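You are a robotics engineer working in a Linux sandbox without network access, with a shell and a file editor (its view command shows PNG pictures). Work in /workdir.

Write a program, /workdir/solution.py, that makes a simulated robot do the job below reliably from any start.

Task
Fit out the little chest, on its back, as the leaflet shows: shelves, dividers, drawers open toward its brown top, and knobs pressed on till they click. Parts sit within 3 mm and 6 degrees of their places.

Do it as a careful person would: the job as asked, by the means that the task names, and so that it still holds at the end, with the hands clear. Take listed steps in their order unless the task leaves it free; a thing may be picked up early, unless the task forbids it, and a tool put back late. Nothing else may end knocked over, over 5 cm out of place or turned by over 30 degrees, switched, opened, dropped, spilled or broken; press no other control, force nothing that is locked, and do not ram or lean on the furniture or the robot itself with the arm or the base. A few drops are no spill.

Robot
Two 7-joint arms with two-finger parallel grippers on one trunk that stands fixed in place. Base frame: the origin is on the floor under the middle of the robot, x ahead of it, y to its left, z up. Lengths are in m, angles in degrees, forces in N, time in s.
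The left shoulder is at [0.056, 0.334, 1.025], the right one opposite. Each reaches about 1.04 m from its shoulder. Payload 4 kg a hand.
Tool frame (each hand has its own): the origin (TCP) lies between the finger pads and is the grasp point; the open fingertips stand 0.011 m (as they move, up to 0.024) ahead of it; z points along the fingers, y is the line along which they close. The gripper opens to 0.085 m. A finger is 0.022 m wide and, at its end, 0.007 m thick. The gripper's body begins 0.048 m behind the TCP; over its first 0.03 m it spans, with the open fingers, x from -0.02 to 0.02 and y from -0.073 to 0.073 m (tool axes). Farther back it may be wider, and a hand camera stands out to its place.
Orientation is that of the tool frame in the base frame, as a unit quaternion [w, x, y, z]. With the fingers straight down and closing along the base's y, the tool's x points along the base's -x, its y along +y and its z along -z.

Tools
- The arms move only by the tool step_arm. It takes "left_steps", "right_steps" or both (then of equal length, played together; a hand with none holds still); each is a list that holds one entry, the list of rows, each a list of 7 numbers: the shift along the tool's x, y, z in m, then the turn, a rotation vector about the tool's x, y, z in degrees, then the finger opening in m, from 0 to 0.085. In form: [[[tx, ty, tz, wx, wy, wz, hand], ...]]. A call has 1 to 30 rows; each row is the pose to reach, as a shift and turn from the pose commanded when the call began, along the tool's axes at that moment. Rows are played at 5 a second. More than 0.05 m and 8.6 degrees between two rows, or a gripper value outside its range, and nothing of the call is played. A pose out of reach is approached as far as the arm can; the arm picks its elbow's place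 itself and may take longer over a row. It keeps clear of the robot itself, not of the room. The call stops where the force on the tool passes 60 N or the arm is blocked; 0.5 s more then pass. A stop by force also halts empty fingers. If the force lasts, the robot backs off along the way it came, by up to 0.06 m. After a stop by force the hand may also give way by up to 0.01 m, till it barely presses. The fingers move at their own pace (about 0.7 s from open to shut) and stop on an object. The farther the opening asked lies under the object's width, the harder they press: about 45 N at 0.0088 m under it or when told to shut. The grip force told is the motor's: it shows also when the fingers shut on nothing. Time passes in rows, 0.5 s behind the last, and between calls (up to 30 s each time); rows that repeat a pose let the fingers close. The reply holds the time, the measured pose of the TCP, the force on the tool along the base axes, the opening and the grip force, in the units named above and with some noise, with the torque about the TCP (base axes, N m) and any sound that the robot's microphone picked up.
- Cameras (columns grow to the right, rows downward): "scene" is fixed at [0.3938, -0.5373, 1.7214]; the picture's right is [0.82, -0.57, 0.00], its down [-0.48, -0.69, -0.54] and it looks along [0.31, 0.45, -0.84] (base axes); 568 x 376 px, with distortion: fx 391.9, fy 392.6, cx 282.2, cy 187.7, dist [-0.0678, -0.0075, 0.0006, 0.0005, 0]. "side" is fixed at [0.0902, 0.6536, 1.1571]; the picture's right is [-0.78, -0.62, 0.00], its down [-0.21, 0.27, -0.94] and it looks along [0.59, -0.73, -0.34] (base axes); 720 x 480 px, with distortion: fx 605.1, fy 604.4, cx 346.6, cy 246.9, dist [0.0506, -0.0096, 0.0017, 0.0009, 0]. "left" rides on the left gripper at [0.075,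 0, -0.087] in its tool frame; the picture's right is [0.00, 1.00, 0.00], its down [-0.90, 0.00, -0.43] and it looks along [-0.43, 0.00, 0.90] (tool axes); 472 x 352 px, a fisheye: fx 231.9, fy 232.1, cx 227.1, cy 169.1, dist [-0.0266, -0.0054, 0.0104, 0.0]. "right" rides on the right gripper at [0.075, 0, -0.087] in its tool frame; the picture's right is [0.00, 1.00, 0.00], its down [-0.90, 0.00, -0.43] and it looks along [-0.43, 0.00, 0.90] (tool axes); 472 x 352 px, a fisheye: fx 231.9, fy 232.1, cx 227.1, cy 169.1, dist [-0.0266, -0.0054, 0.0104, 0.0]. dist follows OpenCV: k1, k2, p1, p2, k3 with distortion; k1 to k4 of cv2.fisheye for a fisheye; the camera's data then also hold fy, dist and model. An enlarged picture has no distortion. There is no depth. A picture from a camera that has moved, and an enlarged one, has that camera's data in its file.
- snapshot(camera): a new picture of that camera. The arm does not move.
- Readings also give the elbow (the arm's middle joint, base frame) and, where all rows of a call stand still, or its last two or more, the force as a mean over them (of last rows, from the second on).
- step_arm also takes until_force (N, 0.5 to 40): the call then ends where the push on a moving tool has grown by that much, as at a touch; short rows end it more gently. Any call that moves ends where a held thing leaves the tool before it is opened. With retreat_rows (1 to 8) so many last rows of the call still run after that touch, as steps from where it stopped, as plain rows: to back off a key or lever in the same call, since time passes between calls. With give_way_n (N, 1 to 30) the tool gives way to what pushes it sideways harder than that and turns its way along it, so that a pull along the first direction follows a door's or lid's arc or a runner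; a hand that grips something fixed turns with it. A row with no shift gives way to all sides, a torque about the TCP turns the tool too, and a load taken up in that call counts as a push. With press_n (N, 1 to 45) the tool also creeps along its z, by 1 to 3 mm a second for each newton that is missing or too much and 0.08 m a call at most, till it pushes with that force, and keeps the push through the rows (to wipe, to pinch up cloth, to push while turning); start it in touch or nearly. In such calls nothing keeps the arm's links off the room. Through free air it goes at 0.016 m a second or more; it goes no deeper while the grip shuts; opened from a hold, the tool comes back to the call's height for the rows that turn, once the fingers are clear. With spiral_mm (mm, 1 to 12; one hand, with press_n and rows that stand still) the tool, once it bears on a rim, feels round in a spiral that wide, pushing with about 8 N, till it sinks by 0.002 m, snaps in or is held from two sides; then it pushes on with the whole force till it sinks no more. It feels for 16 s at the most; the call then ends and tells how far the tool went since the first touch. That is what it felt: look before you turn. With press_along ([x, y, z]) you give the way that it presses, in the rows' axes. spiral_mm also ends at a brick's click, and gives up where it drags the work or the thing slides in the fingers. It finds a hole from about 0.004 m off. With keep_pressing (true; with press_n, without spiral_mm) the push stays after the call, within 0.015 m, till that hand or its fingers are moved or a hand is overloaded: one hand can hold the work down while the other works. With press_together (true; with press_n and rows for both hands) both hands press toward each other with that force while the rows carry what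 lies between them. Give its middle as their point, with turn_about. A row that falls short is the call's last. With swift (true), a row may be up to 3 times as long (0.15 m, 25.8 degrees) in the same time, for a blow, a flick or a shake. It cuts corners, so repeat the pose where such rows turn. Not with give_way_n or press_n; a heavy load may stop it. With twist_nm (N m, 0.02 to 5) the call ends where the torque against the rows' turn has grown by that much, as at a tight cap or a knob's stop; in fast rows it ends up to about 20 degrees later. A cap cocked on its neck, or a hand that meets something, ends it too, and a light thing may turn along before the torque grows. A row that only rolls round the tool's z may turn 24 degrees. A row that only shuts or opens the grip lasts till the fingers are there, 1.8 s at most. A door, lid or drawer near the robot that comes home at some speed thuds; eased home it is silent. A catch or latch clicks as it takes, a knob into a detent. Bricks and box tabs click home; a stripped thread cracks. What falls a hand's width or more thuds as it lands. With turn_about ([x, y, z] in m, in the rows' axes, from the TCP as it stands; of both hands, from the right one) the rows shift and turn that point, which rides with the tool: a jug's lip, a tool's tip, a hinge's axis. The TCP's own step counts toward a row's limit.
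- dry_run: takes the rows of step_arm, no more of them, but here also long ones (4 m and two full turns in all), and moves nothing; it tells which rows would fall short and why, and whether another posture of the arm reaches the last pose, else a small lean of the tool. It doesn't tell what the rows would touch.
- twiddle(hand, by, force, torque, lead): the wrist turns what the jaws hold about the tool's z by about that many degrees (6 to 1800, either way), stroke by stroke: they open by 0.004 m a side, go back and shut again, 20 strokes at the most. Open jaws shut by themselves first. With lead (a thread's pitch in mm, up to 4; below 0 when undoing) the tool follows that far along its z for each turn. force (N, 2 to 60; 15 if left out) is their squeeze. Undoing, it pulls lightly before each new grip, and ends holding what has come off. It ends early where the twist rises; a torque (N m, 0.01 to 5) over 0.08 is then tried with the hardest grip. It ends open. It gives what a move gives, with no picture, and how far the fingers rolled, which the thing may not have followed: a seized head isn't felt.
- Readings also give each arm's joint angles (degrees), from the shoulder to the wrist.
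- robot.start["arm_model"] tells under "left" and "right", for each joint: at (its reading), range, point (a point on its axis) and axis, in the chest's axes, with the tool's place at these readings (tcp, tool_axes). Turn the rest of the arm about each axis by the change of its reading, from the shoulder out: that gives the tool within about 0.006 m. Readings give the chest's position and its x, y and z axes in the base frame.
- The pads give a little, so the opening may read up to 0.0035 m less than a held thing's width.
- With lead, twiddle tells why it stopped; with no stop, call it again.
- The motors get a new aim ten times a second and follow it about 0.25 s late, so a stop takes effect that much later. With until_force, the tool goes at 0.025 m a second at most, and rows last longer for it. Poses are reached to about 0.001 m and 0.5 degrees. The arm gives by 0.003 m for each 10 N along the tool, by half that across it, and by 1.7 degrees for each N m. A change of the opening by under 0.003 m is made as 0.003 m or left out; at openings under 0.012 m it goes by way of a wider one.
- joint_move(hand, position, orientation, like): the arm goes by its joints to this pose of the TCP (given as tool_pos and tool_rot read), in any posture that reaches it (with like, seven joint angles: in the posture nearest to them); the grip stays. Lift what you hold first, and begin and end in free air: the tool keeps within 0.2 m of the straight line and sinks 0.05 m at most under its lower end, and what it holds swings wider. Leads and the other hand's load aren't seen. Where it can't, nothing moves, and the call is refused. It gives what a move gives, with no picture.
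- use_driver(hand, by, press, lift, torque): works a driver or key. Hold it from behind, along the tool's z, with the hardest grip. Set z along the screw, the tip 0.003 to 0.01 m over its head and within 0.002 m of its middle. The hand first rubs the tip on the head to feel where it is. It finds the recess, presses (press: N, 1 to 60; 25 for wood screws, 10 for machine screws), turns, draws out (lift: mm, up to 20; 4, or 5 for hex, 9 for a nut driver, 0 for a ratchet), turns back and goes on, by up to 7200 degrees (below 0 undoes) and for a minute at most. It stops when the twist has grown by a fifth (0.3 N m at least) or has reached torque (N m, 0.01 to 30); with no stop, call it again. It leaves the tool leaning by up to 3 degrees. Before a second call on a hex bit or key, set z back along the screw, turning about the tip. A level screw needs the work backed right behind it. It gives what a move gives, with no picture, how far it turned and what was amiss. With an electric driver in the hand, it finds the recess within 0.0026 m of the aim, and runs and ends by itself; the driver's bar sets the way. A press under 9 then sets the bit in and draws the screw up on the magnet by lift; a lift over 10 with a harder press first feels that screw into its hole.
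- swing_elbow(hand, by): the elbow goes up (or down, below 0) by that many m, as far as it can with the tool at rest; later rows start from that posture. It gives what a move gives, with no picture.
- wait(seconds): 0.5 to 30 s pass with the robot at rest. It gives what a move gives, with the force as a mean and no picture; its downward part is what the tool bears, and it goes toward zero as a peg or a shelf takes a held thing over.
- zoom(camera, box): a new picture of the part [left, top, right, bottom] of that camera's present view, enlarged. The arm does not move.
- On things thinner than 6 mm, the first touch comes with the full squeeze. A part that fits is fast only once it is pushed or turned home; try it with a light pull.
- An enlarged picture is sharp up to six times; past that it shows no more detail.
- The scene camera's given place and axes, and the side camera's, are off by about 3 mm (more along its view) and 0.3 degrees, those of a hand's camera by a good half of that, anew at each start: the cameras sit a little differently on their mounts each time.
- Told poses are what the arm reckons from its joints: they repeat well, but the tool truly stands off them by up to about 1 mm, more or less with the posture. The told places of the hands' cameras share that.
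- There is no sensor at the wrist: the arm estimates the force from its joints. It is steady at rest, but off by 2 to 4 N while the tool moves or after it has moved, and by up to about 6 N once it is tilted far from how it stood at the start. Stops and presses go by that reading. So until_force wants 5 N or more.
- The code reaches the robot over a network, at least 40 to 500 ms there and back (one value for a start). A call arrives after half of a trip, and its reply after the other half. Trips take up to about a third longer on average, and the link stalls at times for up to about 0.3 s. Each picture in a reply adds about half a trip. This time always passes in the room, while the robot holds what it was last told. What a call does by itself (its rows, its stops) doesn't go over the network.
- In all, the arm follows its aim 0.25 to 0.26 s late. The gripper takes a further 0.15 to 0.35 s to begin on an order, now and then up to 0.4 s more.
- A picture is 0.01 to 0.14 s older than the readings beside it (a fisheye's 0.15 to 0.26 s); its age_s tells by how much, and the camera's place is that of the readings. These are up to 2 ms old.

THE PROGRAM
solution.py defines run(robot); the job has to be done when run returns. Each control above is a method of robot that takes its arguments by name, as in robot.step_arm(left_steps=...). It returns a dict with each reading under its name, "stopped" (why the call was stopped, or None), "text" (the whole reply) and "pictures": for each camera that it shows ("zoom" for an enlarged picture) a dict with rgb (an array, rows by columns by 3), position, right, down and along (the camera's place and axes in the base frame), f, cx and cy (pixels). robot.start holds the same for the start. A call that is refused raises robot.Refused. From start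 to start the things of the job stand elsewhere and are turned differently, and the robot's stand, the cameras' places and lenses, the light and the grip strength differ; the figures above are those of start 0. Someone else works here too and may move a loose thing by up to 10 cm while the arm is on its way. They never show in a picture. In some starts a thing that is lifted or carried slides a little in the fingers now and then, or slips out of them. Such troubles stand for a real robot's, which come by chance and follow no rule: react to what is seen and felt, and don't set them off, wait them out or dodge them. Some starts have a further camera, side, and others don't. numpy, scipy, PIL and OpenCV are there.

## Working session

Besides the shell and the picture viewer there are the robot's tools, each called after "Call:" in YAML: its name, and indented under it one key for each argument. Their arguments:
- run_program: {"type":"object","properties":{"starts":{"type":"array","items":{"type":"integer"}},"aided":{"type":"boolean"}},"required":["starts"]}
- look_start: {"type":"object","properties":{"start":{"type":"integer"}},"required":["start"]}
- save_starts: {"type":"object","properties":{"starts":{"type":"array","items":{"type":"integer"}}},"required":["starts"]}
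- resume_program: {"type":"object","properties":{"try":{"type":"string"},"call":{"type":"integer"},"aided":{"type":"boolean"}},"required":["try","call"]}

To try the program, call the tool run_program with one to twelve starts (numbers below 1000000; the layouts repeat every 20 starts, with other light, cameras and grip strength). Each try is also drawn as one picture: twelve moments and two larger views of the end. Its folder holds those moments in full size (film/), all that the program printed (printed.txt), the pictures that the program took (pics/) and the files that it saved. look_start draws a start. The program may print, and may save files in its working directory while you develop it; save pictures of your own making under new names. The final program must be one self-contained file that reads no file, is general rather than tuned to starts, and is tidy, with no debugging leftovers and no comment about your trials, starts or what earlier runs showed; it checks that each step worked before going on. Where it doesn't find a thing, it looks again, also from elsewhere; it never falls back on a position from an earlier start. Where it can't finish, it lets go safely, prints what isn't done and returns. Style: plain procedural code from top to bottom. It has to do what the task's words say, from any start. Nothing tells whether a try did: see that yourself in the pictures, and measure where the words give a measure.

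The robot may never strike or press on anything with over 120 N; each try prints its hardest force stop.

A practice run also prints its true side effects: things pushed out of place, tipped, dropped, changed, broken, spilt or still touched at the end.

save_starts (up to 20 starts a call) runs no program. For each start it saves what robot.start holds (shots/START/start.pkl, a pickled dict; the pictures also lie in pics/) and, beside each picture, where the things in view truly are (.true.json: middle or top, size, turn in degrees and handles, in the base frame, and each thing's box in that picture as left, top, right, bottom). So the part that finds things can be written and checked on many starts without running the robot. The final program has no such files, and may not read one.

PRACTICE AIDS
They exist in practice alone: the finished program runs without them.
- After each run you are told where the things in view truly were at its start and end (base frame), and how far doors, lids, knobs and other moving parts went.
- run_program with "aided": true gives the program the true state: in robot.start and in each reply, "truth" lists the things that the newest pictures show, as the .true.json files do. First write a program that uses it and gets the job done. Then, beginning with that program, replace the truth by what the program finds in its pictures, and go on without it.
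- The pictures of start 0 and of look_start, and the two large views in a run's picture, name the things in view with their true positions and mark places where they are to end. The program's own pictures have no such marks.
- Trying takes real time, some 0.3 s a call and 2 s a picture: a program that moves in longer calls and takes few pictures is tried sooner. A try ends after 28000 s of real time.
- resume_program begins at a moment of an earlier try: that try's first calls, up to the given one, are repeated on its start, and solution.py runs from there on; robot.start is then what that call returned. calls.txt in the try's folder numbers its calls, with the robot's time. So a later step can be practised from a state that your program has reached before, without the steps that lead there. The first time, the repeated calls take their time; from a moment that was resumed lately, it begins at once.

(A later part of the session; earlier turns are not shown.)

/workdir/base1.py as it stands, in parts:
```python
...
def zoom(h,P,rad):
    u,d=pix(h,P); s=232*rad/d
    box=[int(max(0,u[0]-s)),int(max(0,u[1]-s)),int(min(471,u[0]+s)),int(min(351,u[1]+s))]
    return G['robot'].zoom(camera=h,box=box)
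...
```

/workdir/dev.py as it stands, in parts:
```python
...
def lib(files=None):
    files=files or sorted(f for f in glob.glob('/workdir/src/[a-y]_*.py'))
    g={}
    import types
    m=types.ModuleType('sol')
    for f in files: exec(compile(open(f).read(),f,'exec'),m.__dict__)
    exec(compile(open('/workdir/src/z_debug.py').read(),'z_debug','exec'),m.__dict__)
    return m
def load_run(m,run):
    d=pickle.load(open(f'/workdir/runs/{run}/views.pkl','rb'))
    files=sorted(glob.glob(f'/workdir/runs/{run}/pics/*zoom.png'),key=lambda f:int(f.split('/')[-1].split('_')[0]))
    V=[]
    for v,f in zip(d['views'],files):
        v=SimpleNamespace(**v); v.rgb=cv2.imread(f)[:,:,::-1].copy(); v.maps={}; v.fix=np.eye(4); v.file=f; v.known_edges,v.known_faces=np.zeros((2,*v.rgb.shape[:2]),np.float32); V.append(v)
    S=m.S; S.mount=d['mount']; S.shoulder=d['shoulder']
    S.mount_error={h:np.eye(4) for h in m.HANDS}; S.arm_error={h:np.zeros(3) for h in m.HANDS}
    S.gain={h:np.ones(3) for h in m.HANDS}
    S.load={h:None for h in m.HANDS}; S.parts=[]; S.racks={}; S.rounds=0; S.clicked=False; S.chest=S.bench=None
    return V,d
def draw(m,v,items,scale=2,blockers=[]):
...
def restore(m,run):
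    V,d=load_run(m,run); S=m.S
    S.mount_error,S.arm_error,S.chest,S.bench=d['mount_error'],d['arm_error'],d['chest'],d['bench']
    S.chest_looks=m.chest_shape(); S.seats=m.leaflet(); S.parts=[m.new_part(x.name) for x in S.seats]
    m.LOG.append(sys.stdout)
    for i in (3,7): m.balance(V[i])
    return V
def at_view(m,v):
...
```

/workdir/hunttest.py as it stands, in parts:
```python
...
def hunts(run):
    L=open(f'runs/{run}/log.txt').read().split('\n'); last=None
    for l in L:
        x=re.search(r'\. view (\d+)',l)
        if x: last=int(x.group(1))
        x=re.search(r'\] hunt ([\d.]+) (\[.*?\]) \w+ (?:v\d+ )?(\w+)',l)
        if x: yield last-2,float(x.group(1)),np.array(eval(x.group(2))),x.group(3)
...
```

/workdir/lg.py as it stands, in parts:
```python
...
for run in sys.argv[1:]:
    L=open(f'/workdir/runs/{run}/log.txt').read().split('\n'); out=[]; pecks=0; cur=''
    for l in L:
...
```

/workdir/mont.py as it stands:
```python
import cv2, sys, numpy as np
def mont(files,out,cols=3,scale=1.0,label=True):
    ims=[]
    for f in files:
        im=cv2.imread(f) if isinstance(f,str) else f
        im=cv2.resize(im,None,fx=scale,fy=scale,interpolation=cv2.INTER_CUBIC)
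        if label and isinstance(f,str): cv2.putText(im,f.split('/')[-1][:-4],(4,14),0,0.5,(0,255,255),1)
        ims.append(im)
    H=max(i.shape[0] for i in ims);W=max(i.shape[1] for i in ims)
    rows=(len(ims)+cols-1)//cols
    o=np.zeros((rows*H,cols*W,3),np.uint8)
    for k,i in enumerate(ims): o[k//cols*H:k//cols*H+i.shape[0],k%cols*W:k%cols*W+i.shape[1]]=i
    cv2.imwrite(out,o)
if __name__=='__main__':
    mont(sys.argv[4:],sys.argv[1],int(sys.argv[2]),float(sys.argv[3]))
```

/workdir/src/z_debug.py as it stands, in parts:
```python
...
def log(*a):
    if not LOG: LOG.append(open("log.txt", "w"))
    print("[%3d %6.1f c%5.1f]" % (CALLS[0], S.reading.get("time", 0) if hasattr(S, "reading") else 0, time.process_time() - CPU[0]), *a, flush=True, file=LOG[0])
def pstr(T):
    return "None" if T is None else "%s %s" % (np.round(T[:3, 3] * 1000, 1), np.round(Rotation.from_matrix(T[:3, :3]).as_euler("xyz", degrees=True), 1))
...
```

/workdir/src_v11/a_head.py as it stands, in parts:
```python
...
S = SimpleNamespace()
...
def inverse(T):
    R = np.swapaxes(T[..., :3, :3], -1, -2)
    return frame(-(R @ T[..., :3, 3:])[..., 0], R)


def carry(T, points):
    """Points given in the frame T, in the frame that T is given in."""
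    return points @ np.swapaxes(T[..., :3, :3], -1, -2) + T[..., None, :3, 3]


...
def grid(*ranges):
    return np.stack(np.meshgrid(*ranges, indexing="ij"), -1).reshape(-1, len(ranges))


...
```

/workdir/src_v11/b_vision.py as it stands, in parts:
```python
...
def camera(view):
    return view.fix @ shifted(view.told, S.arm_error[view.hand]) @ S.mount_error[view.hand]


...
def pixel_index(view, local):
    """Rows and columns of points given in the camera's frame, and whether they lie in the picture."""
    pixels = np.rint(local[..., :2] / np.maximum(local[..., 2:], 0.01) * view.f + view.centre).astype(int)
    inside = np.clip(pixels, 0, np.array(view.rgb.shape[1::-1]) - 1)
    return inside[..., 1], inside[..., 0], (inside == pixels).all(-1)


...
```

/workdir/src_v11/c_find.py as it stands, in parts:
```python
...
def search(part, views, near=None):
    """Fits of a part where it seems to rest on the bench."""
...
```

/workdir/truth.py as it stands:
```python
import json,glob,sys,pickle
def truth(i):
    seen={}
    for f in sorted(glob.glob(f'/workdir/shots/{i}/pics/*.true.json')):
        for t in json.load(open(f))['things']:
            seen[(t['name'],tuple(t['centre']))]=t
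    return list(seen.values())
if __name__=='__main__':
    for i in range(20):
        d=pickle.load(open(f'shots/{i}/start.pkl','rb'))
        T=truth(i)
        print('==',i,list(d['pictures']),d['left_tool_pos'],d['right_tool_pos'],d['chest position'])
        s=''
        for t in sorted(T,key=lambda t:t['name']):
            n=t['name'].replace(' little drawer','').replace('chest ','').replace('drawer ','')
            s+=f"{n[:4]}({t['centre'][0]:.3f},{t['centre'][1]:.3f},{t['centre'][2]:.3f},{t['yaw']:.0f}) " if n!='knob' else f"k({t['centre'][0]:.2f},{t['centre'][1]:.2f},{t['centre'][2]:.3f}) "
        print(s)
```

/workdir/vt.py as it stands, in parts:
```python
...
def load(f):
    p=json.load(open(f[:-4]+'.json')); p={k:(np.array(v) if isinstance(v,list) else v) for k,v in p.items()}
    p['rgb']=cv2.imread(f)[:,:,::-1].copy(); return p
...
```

View /workdir/v/b.png

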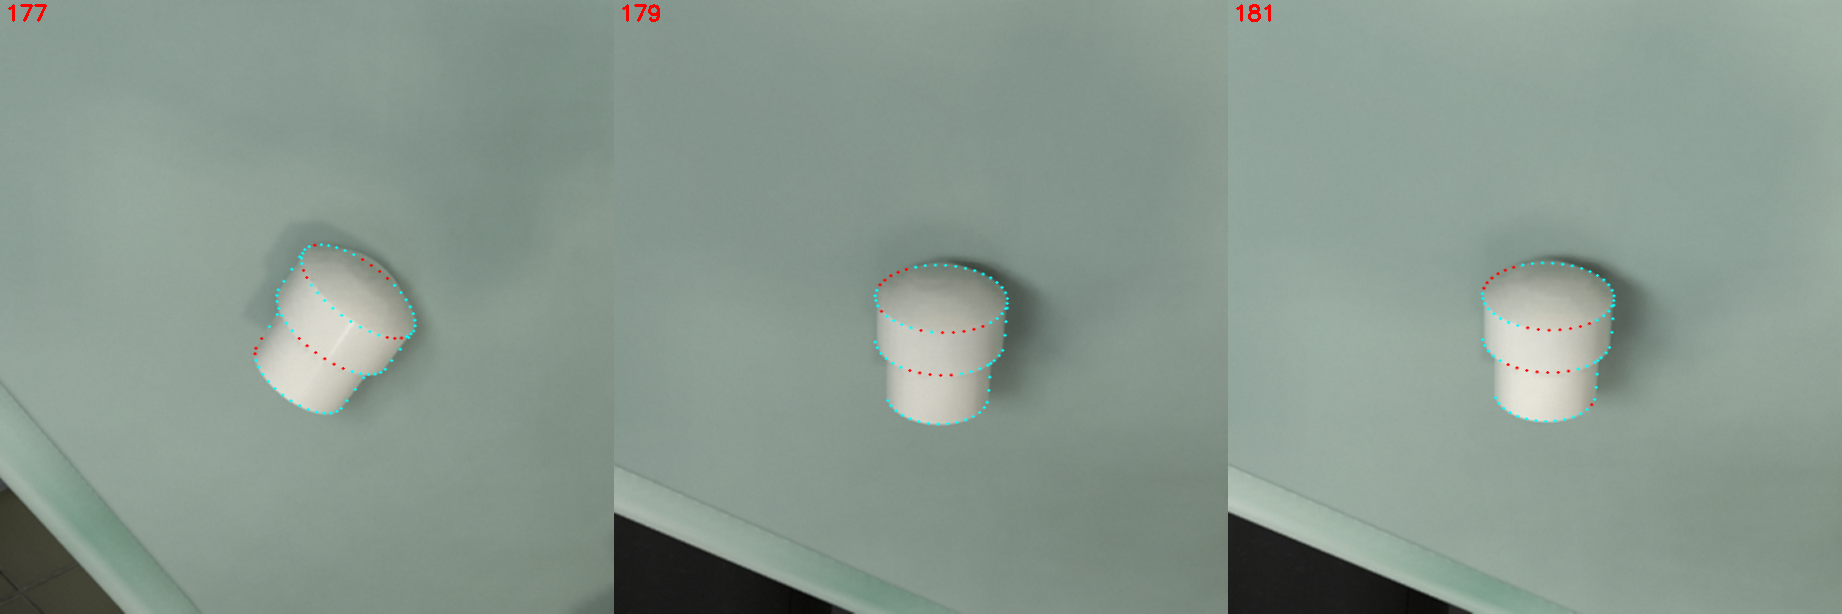

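View /workdir/v/a.png

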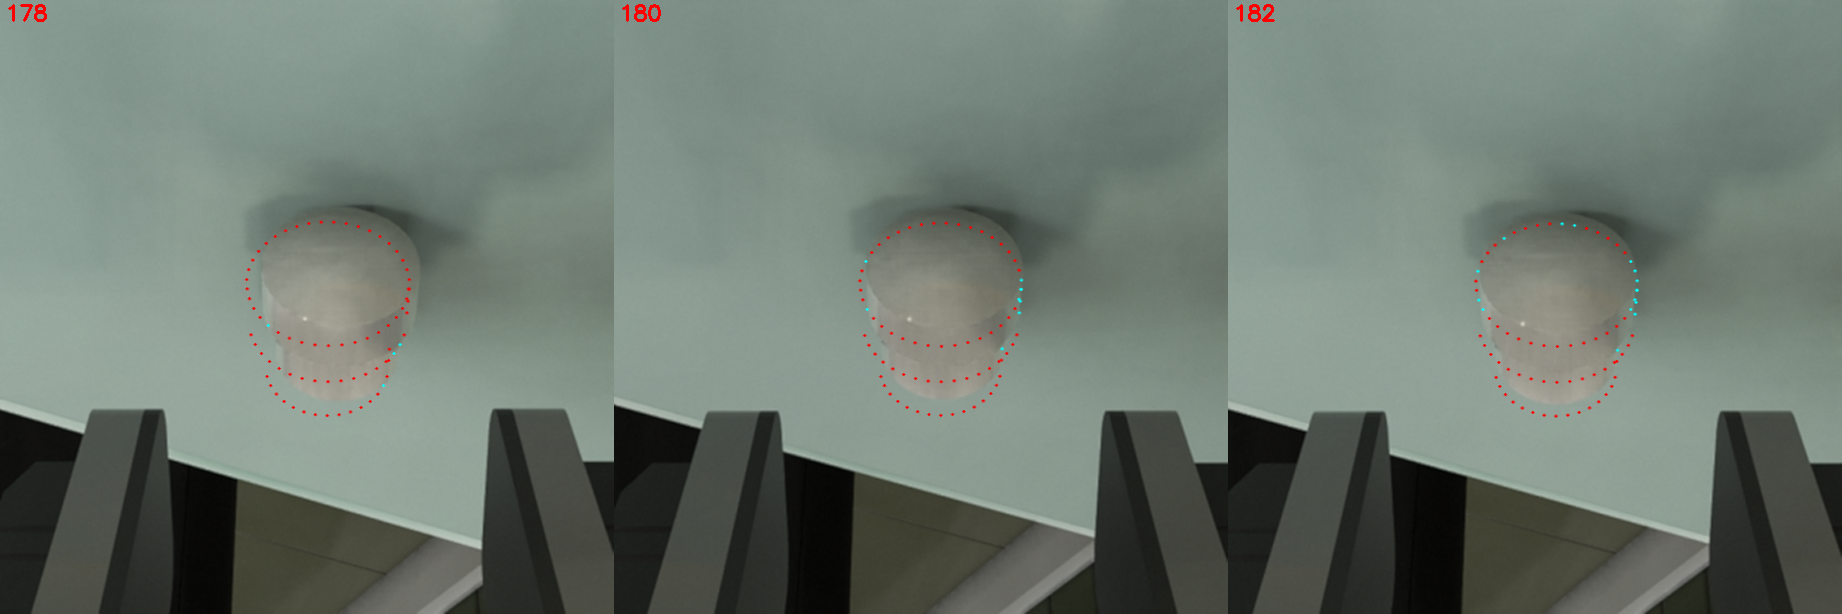

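```bash
cd /workdir && cat > lastview.py <<'EOF'
from dev import *
import re
# the last views before a JOB None in each run
m=lib(); ims=[]
for run in sys.argv[1:]:
    V=restore(m,run); S=m.S; last=None
    for l in open(f'runs/{run}/log.txt'):
        x=re.search(r'\. view (\d+)',l)
        if x: last=int(x.group(1))
        x=re.search(r'JOB (\w+) (None|False)',l)
        if x: name=x.group(1); break
    for i in (last-2,last-1,last):
        v=V[i]; at_view(m,V[min(last+1,len(V)-1)])
        items=[(p.looks,p.pose) for p in S.parts if p.name==name and p.pose is not None and not p.placed]
        im=draw(m,v,items,1.0); cv2.putText(im,run[-2:]+' '+str(i),(5,20),0,.7,(0,0,255),2); ims.append(im)
    print(run,name,[m.pstr(p.pose) for p in S.parts if p.name==name and not p.placed])
mont(ims,'v/a.png',3)
EOF
python3 lastview.py 012_start60 012_start61 012_start62 012_start68 2>&1 | grep -v -i warn
```

```text
012_start60 shelf ['None']
012_start61 red ['[ 746.8 -393.2  791.2] [89.7  0.1 25.5]']
012_start62 purple ['None']
012_start68 knob ['None', '[630.5 214.1 778.9] [180.   90.  -85.1]']
```

View /workdir/v/a.png

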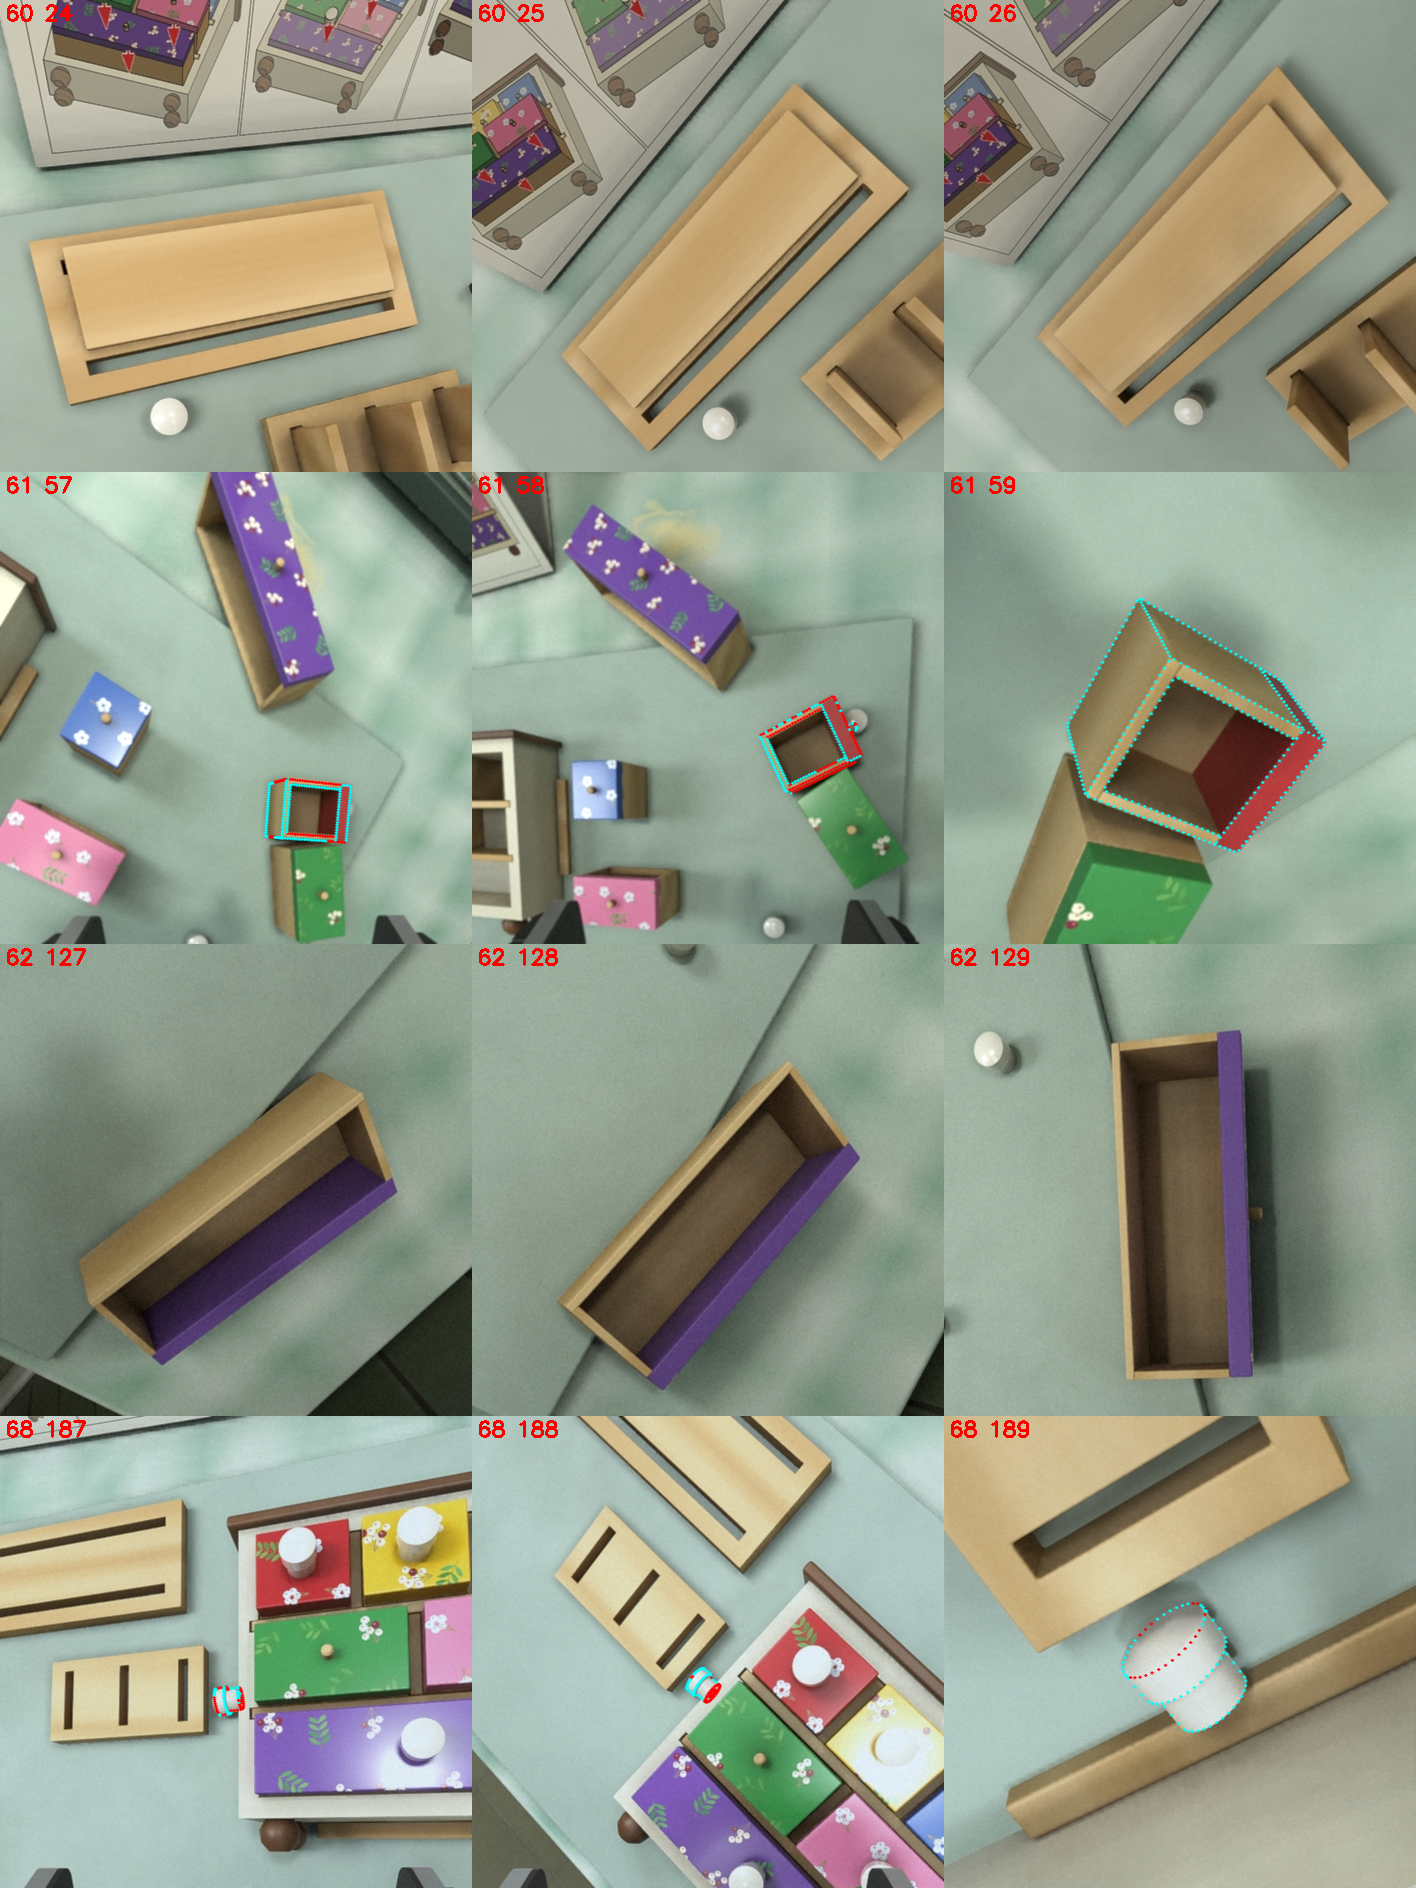

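```bash
cd /workdir && ls runs/012_start68/film | tail -4; grep -n "hunt\|LOST\|DROPP" runs/012_start68/log.txt | cut -c1-150 | sed -n '12,24p'; python3 - <<'EOF'
import cv2,glob
f=sorted(glob.glob('/workdir/runs/012_start68/film/*'))
print([x.split('/')[-1] for x in f])
EOF
```

```text
08_1236s.png
09_1521s.png
10_1779s.png
11_2081s.png
891:[581 1283.6 c232.7] LOST knob [ 0.616 -0.182  0.801]
909:[592 1303.8 c239.7] hunt 0.100 [0.6164, -0.1817, 0.8008] False v149 knob [ 615.9 -180.2  777.9] [-0. -0.  0.] [(0.76, 1.01), (0.73, 1.0), (0.74, 1
1000:[653 1441.2 c252.8] DROPPING knob 24 [679.  101.2 899.5] [  -0.1   -0.1 -135.3]
1003:[655 1444.3 c252.8] LOST knob [0.679 0.101 0.801]
1023:[668 1468.1 c260.5] hunt 0.100 [0.6791, 0.1011, 0.8008] False v166 knob None [(0.17, -0.44), (0.16, -0.48), (0.13, -0.49), (0.3, 0.44), (0.28, 0.
1041:[679 1500.7 c268.0] hunt 0.200 [0.6791, 0.1011, 0.8008] False v169 knob None [(0.28, -0.45), (0.23, -0.53), (0.24, -0.58), (0.4, -0.5), (0.35, -0
1061:[692 1534.2 c278.2] hunt 0.100 [0.6791, 0.1011, 0.8008] True v172 knob [806.4 101.7 836.2] [-0.  54.9 -1.3] [(0.19, -0.46), (0.11, -0.42), (0.1, 
1077:[701 1560.3 c287.2] hunt 0.015 [0.8064, 0.1017, 0.8362] True v175 knob None [(0.45, 0.42), (0.33, 0.38), (0.39, 0.27), (0.48, 0.36), (0.46, 0.35)
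1132:[739 1646.4 c294.0] DROPPING knob 18 [633.  203.  885.7] [   0.1   -0.  -141.9]
1135:[741 1649.6 c294.0] LOST knob [0.633 0.203 0.801]
1155:[754 1674.0 c303.3] hunt 0.100 [0.633, 0.2031, 0.8008] False v186 knob [630.1 214.2 777.9] [-180.    90.   -84.2] [(0.53, 0.58), (0.22, -0.44), (
1297:[858 1914.5 c352.3] hunt 0.130 [0.6302, 0.1006, 0.8008] True v210 knob None [(0.31, -0.15), (0.23, -0.44), (0.23, -0.49), (0.52, -0.03), (0.43, -
1339:[893 2002.7 c376.1] hunt 0.130 [0.6302, 0.1006, 0.8008] True v221 knob None [(0.37, 0.4), (0.2, -0.4), (0.24, -0.38), (0.42, 0.4), (0.38, 0.43), 
['00_0s.png', '01_67s.png', '02_138s.png', '03_245s.png', '04_341s.png', '05_520s.png', '06_719s.png', '07_1056s.png', '08_1236s.png', '09_1521s.png', '10_1779s.png', '11_2081s.png']
```

```bash
cd /workdir && cat > mark.py <<'EOF'
from dev import *
import os
m=lib(); run=sys.argv[1]; p=np.array(eval(sys.argv[2])); V=restore(m,run); ims=[]
for i in map(int,sys.argv[3:]):
    v=V[i]; r,c,ins=m.pixel_index(v,m.carry(m.inverse(m.camera(v)),p[None]))
    im=v.rgb[:,:,::-1].copy(); cv2.circle(im,(int(c[0]),int(r[0])),22,(0,0,255),1); cv2.putText(im,str(i),(5,20),0,.7,(0,0,255),2); ims.append(im)
mont(ims,'v/a.png',int(os.environ.get('C',3)))
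EOF
python3 mark.py 012_start68 "(0.83,0.063,0.769)" 166 169 170 171 210 212
```

```text
(no output)
```

View /workdir/v/a.png

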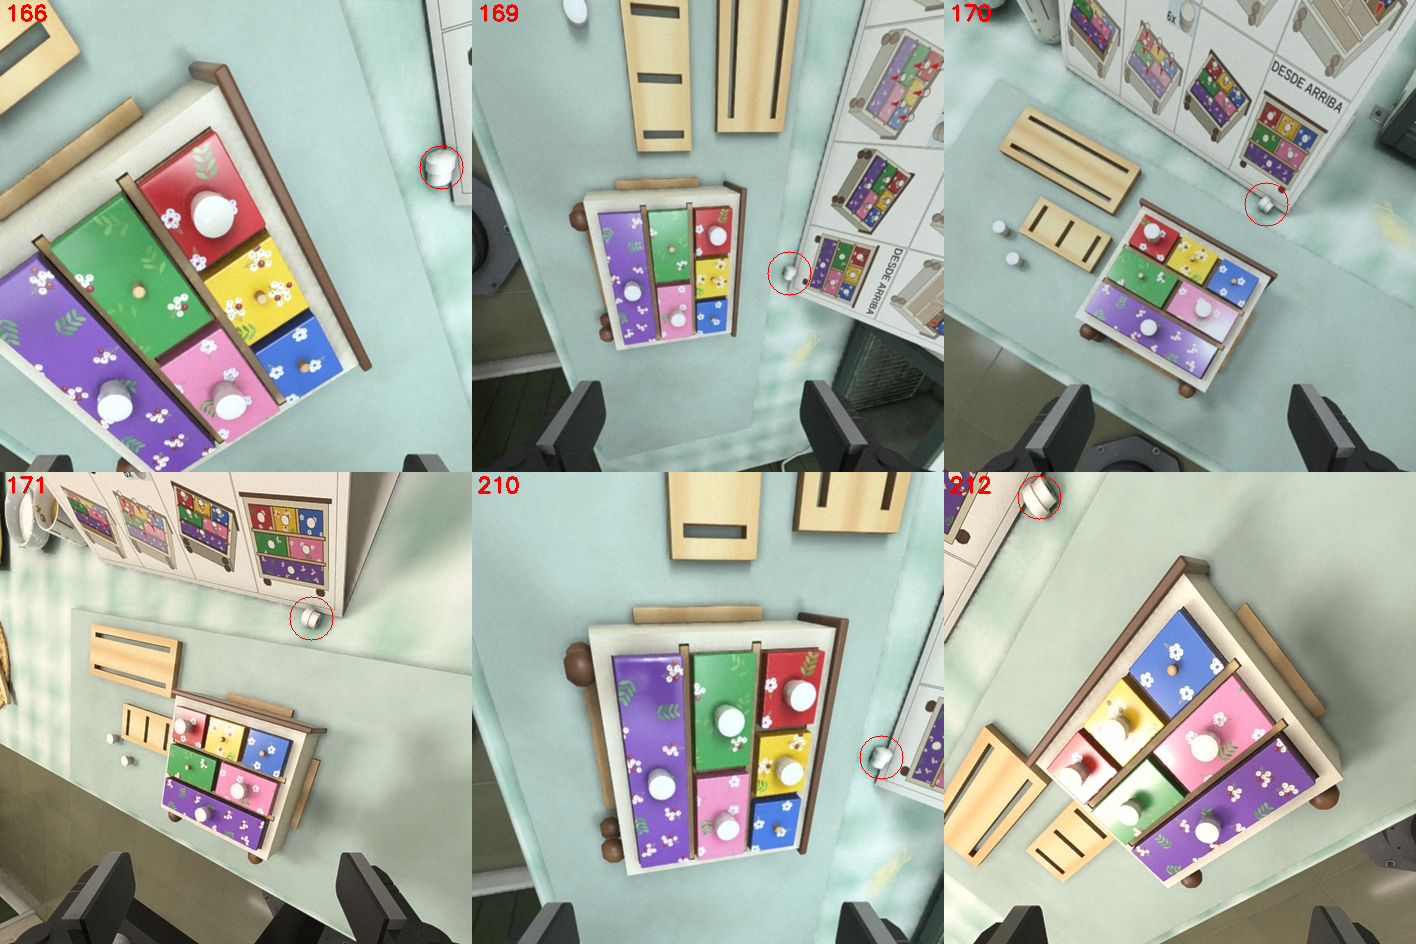

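```bash
cd /workdir && cat room.py | head -40; python3 - <<'EOF'
import json,glob
f=glob.glob('/workdir/shots/8/pics/*scene*.true.json')[0]
d=json.load(open(f))
print([ (t.get('name'),) for t in (d if isinstance(d,list) else d.get('things',d))][:40])
EOF
```

```text
from vt import *
from truth import truth
from mont import mont
def cen(i):
    d=[t['centre'] for t in truth(i) if t['name']=='chest divider']
    return np.array([d[0][0]-0.0093,min(x[1] for x in d)-0.145,0])
def box(lo,hi):
    c=np.array([[x,y,z] for x in(lo[0],hi[0]) for y in(lo[1],hi[1]) for z in(lo[2],hi[2])])
    return [c[[0,1,3,2]],c[[4,5,7,6]],c[[0,1,5,4]],c[[2,3,7,6]]]
if __name__=='__main__':
    polys=[np.array([[-.155,-.42,.769],[.195,-.42,.769],[.195,.42,.769],[-.155,.42,.769]]),
       np.array([[.215,-.11,.76],[.215,.31,.76],[.34,.31,1.03],[.34,-.11,1.03]]),
       np.array([[-.18,-.56,.76],[.5,-.56,.76],[.5,.7,.76],[-.18,.7,.76]])]+box([.33,-.5,.76],[.6,-.1,1.0])
    ims=[]
    for i,c in((11,'scene'),(4,'scene'),(1,'scene'),(7,'scene')):
        p=load(f'shots/{i}/pics/000_{c}.png');S=1.7
        im=cv2.resize(p['rgb'][:,:,::-1],None,fx=S,fy=S,interpolation=cv2.INTER_CUBIC)
        for Q in polys:
            Q=np.concatenate([np.linspace(a,b,10) for a,b in zip(Q,np.roll(Q,-1,0))])
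            u=(proj(p,Q+cen(i))+.5)*S-.5
            cv2.polylines(im,[np.round(u*16).astype(np.int32)],True,(0,0,255),1,cv2.LINE_AA,4)
        ims.append(im)
    mont(ims,'v/a.png',2)
[('chest shelf',), ('chest shelf',), ('chest divider',), ('chest divider',), ('chest divider',), ('red little drawer',), ('yellow little drawer',), ('blue little drawer',), ('green little drawer',), ('pink little drawer',), ('purple little drawer',), ('drawer knob',), ('drawer knob',), ('drawer knob',), ('drawer knob',), ('drawer knob',)]
```

```bash
cd /workdir && cat > foot.py <<'EOF'
from dev import *
import os
m=lib(); ims=[]
for run in sorted(os.listdir('runs')):
    if not run.startswith(('011','012')): continue
    V=restore(m,run); S=m.S
    best=None
    xs=np.arange(0.15,0.27,0.001); ys=np.arange(0.42,-0.18,-0.001)
    P=m.carry(S.bench,m.grid(xs[::-1],ys,[m.TABLE_Z]))
    for v in V[:11]:
        r,c,ins=m.pixel_index(v,m.carry(m.inverse(m.camera(v)),P))
        sc=ins.mean()*v.f/np.linalg.norm(m.camera(v)[:3,3]-P.mean(0))**.5*(m.camera(v)[0,3]<S.bench[0,3]+.15)
        if best is None or sc>best[0]: best=sc,(v.rgb[r,c][:,::-1]*ins[:,None]).reshape(len(xs),len(ys),3).astype(np.uint8)
    im=best[1].copy()
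    for x,col in ((.183,(0,0,255)),(.21,(255,0,0))):
        im[int((xs[-1]-x)*1000),::4]=col
    cv2.putText(im,run[-2:],(5,110),0,.7,(0,0,255),2); ims.append(im)
mont(ims,'v/a.png',3)
EOF
python3 foot.py
```

```text
(no output)
```

View /workdir/v/a.png

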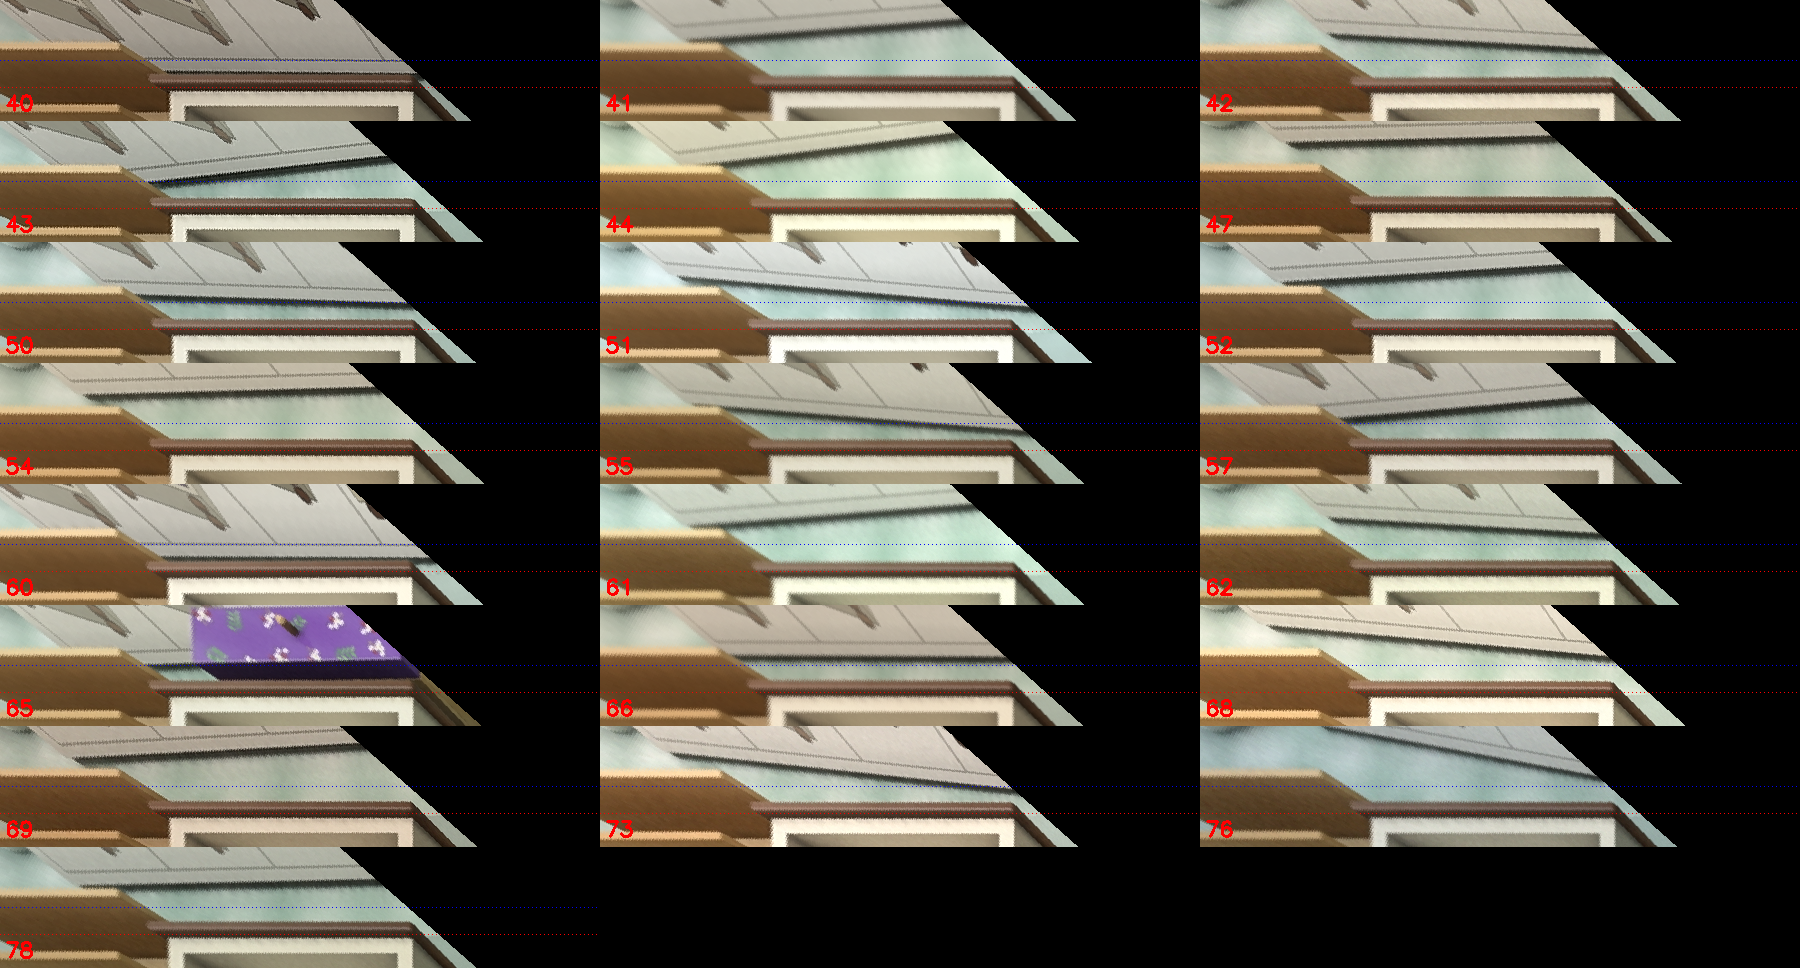

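```bash
cd /workdir && grep "hunt\|LOST\|DROPP\|inspect [sd]\|stock [sd]" runs/012_start73/log.txt | cut -c1-135 | head -30;  grep "hunt\|LOST\|DROPP" runs/012_start78/log.txt | cut -c1-135 | head -6
```

```text
[ 37   86.4 c 97.7] stock shelf [714.6 143.9 793.4] [-0.2 -0.  90. ]
[ 37   86.4 c 97.7] stock shelf [664.2 143.4 794.1] [ 0.1 -0.  90. ]
[ 37   86.4 c 97.7] stock divider [589.8 134.5 795.7] [-0.1  0.   0.1]
[ 37   86.4 c 97.7] stock divider [589.5  44.4 795.9] [ 0.   0.  -0.2]
[ 37   86.4 c 97.7] stock divider [589.6  89.3 795.8] [   0.1   -0.  -179.9]
[ 40  122.8 c 99.0] inspect shelf [664.5 144.5 793.4] [-0.2 -0.  89.9] [(0.82, 1.3), (0.67, 1.12), (0.82, 1.3), (0.8, 1.24), (0.83, 1.2
[ 50  144.4 c 99.7] DROPPING shelf 0 [664.1 144.7 884.9] [-0.2 -0.  89.8]
[ 52  147.3 c 99.7] LOST shelf [0.664 0.145 0.801]
[ 63  164.4 c111.5] hunt 0.100 [0.6641, 0.1448, 0.8007] True v13 shelf [680.  141.3 786.6] [-87.8   0.2  90. ] [(0.49, 0.55), (0.51, 0.
[ 72  193.0 c122.7] hunt 0.015 [0.68, 0.1413, 0.7866] True v16 shelf None [(0.33, 0.5), (0.34, 0.55), (0.33, 0.57), (0.46, 0.36), (0.37
[ 81  218.9 c135.3] hunt 0.200 [0.6641, 0.1448, 0.8007] True v19 shelf [682.6 142.5 810.6] [-82.2  -0.4  90.1] [(0.2, -0.31), (0.19, -0
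[ 90  245.6 c144.8] hunt 0.015 [0.6826, 0.1425, 0.8106] True v22 shelf None [(0.34, 0.5), (0.3, 0.51), (0.42, 0.48), (0.45, 0.37), (0.4
[ 99  268.9 c155.0] hunt 0.100 [0.6641, 0.1448, 0.8007] True v25 shelf [679.7 127.2 789.3] [80.3  0.  90. ] [(0.43, 0.42), (0.39, 0.41)
[108  291.5 c164.1] hunt 0.015 [0.6797, 0.1272, 0.7893] True v28 shelf None [(0.3, 0.5), (0.32, 0.56), (0.33, 0.6), (0.41, 0.35), (0.4,
[111  304.4 c165.2] inspect shelf [714.3 144.5 793.1] [-0.3 -0.  89.9] [(0.72, 1.33), (0.92, 1.45), (0.84, 1.36), (0.67, 1.26), (0.73, 
[149  374.6 c177.6] inspect shelf [662.5 143.4 798.3] [-1.5 -0.6 90.3] [(0.27, -0.07), (0.26, -0.05), (0.84, 0.97), (0.85, 0.94), (0.84
[177  417.9 c181.7] inspect divider [589.8  45.6 794.9] [   0.6   -0.3 -179.9] [(0.55, 0.95), (0.72, 1.07), (0.78, 1.11), (0.78, 1.11),
[205  460.1 c184.2] inspect divider [590.   90.7 794.6] [  0.4  -0.2 180. ] [(0.75, 1.22), (0.57, 1.03), (0.78, 1.21), (0.48, 1.07), (0
[233  500.0 c186.5] inspect divider [589.2 135.5 794.7] [   0.6   -0.1 -179.9] [(0.85, 1.29), (0.52, 1.08), (0.85, 1.3), (0.49, 0.86), 
[242  516.4 c186.9] LOST divider [0.59  0.135 0.801]
[253  532.9 c195.7] hunt 0.100 [0.5896, 0.1351, 0.8007] False v69 divider None [(0.3, 0.37), (0.36, 0.4), (0.25, 0.36), (0.37, 0.36), (
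[262  556.6 c202.2] hunt 0.200 [0.5896, 0.1351, 0.8007] False v72 divider None [(0.37, 0.29), (0.41, 0.34), (0.39, 0.33), (0.41, 0.29),
[271  577.5 c211.0] hunt 0.100 [0.5896, 0.1351, 0.8007] False v75 divider None [(0.33, 0.43), (0.3, 0.42), (0.3, 0.4), (0.36, 0.35), (0
[294  630.9 c227.4] hunt 0.130 [0.5797, -0.1007, 0.8007] False v82 divider None [(0.2, -0.33), (0.18, -0.31), (0.19, -0.31), (0.5, -0.0
[321  690.9 c242.7] inspect divider [589.  131.4 796.2] [  0.   -0.  170.2] [(0.38, 0.64), (0.42, 0.68), (0.84, 1.02), (0.83, 1.01), (0
[331  711.8 c243.5] DROPPING divider 24 [ 628.6 -128.9  888.5] [ 0.1 -0.1  0. ]
[333  714.4 c243.5] LOST divider [ 0.629 -0.129  0.801]
[346  737.8 c249.4] hunt 0.100 [0.6288, -0.1288, 0.8007] False v95 divider None [(0.42, 0.01), (0.42, 0.02), (0.42, -0.02), (0.37, -0.0
[357  761.9 c257.0] hunt 0.200 [0.6288, -0.1288, 0.8007] False v98 divider None [(0.32, -0.06), (0.33, -0.07), (0.36, -0.09), (0.32, -0
[366  782.7 c262.8] hunt 0.100 [0.6288, -0.1288, 0.8007] True v101 divider [ 628.7 -129.3  802.3] [-0.8  0.6 -0.1] [(0.31, -0.04), (0.2
[128  245.1 c141.5] DROPPING divider 4 [702.1 163.5 887.9] [ 0.  -0.1  0.6]
[130  247.6 c141.5] LOST divider [0.702 0.163 0.8  ]
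[141  264.6 c150.0] hunt 0.100 [0.7023, 0.1633, 0.8002] False v37 divider None [(0.36, 0.34), (0.19, 0.32), (0.24, 0.35), (0.43, 0.32),
[150  286.0 c161.1] hunt 0.200 [0.7023, 0.1633, 0.8002] False v40 divider None [(0.25, -0.44), (0.16, -0.45), (0.15, -0.46), (0.4, 0.3)
[159  308.8 c170.9] hunt 0.100 [0.7023, 0.1633, 0.8002] True v43 divider [701.8 163.9 807.7] [-0.2 -0.5  0.6] [(0.25, 0.41), (0.26, 0.4
[168  333.1 c176.9] hunt 0.015 [0.7018, 0.1639, 0.8077] True v46 divider [701.8 163.9 808. ] [-0.1 -0.3  0.8] [(0.41, 0.38), (0.4, 0.39
```

```bash
cd /workdir && cat > rows.py <<'EOF'
from dev import *
ims=[]
for a in sys.argv[1:]:
    run,idx=a.split(':')
    files=sorted(glob.glob(f'/workdir/runs/{run}/pics/*zoom.png'),key=lambda f:int(f.split('/')[-1].split('_')[0]))
    for i in map(int,idx.split(',')):
        im=cv2.imread(files[i]); cv2.putText(im,run[-2:]+' '+str(i),(5,20),0,.7,(0,0,255),2); ims.append(im)
mont(ims,'v/a.png',int(__import__('os').environ.get('C',3)))
EOF
C=4 python3 rows.py 012_start73:13,14,16,17,69,70,71,95 012_start78:37,38,39,46
```

```text
(no output)
```

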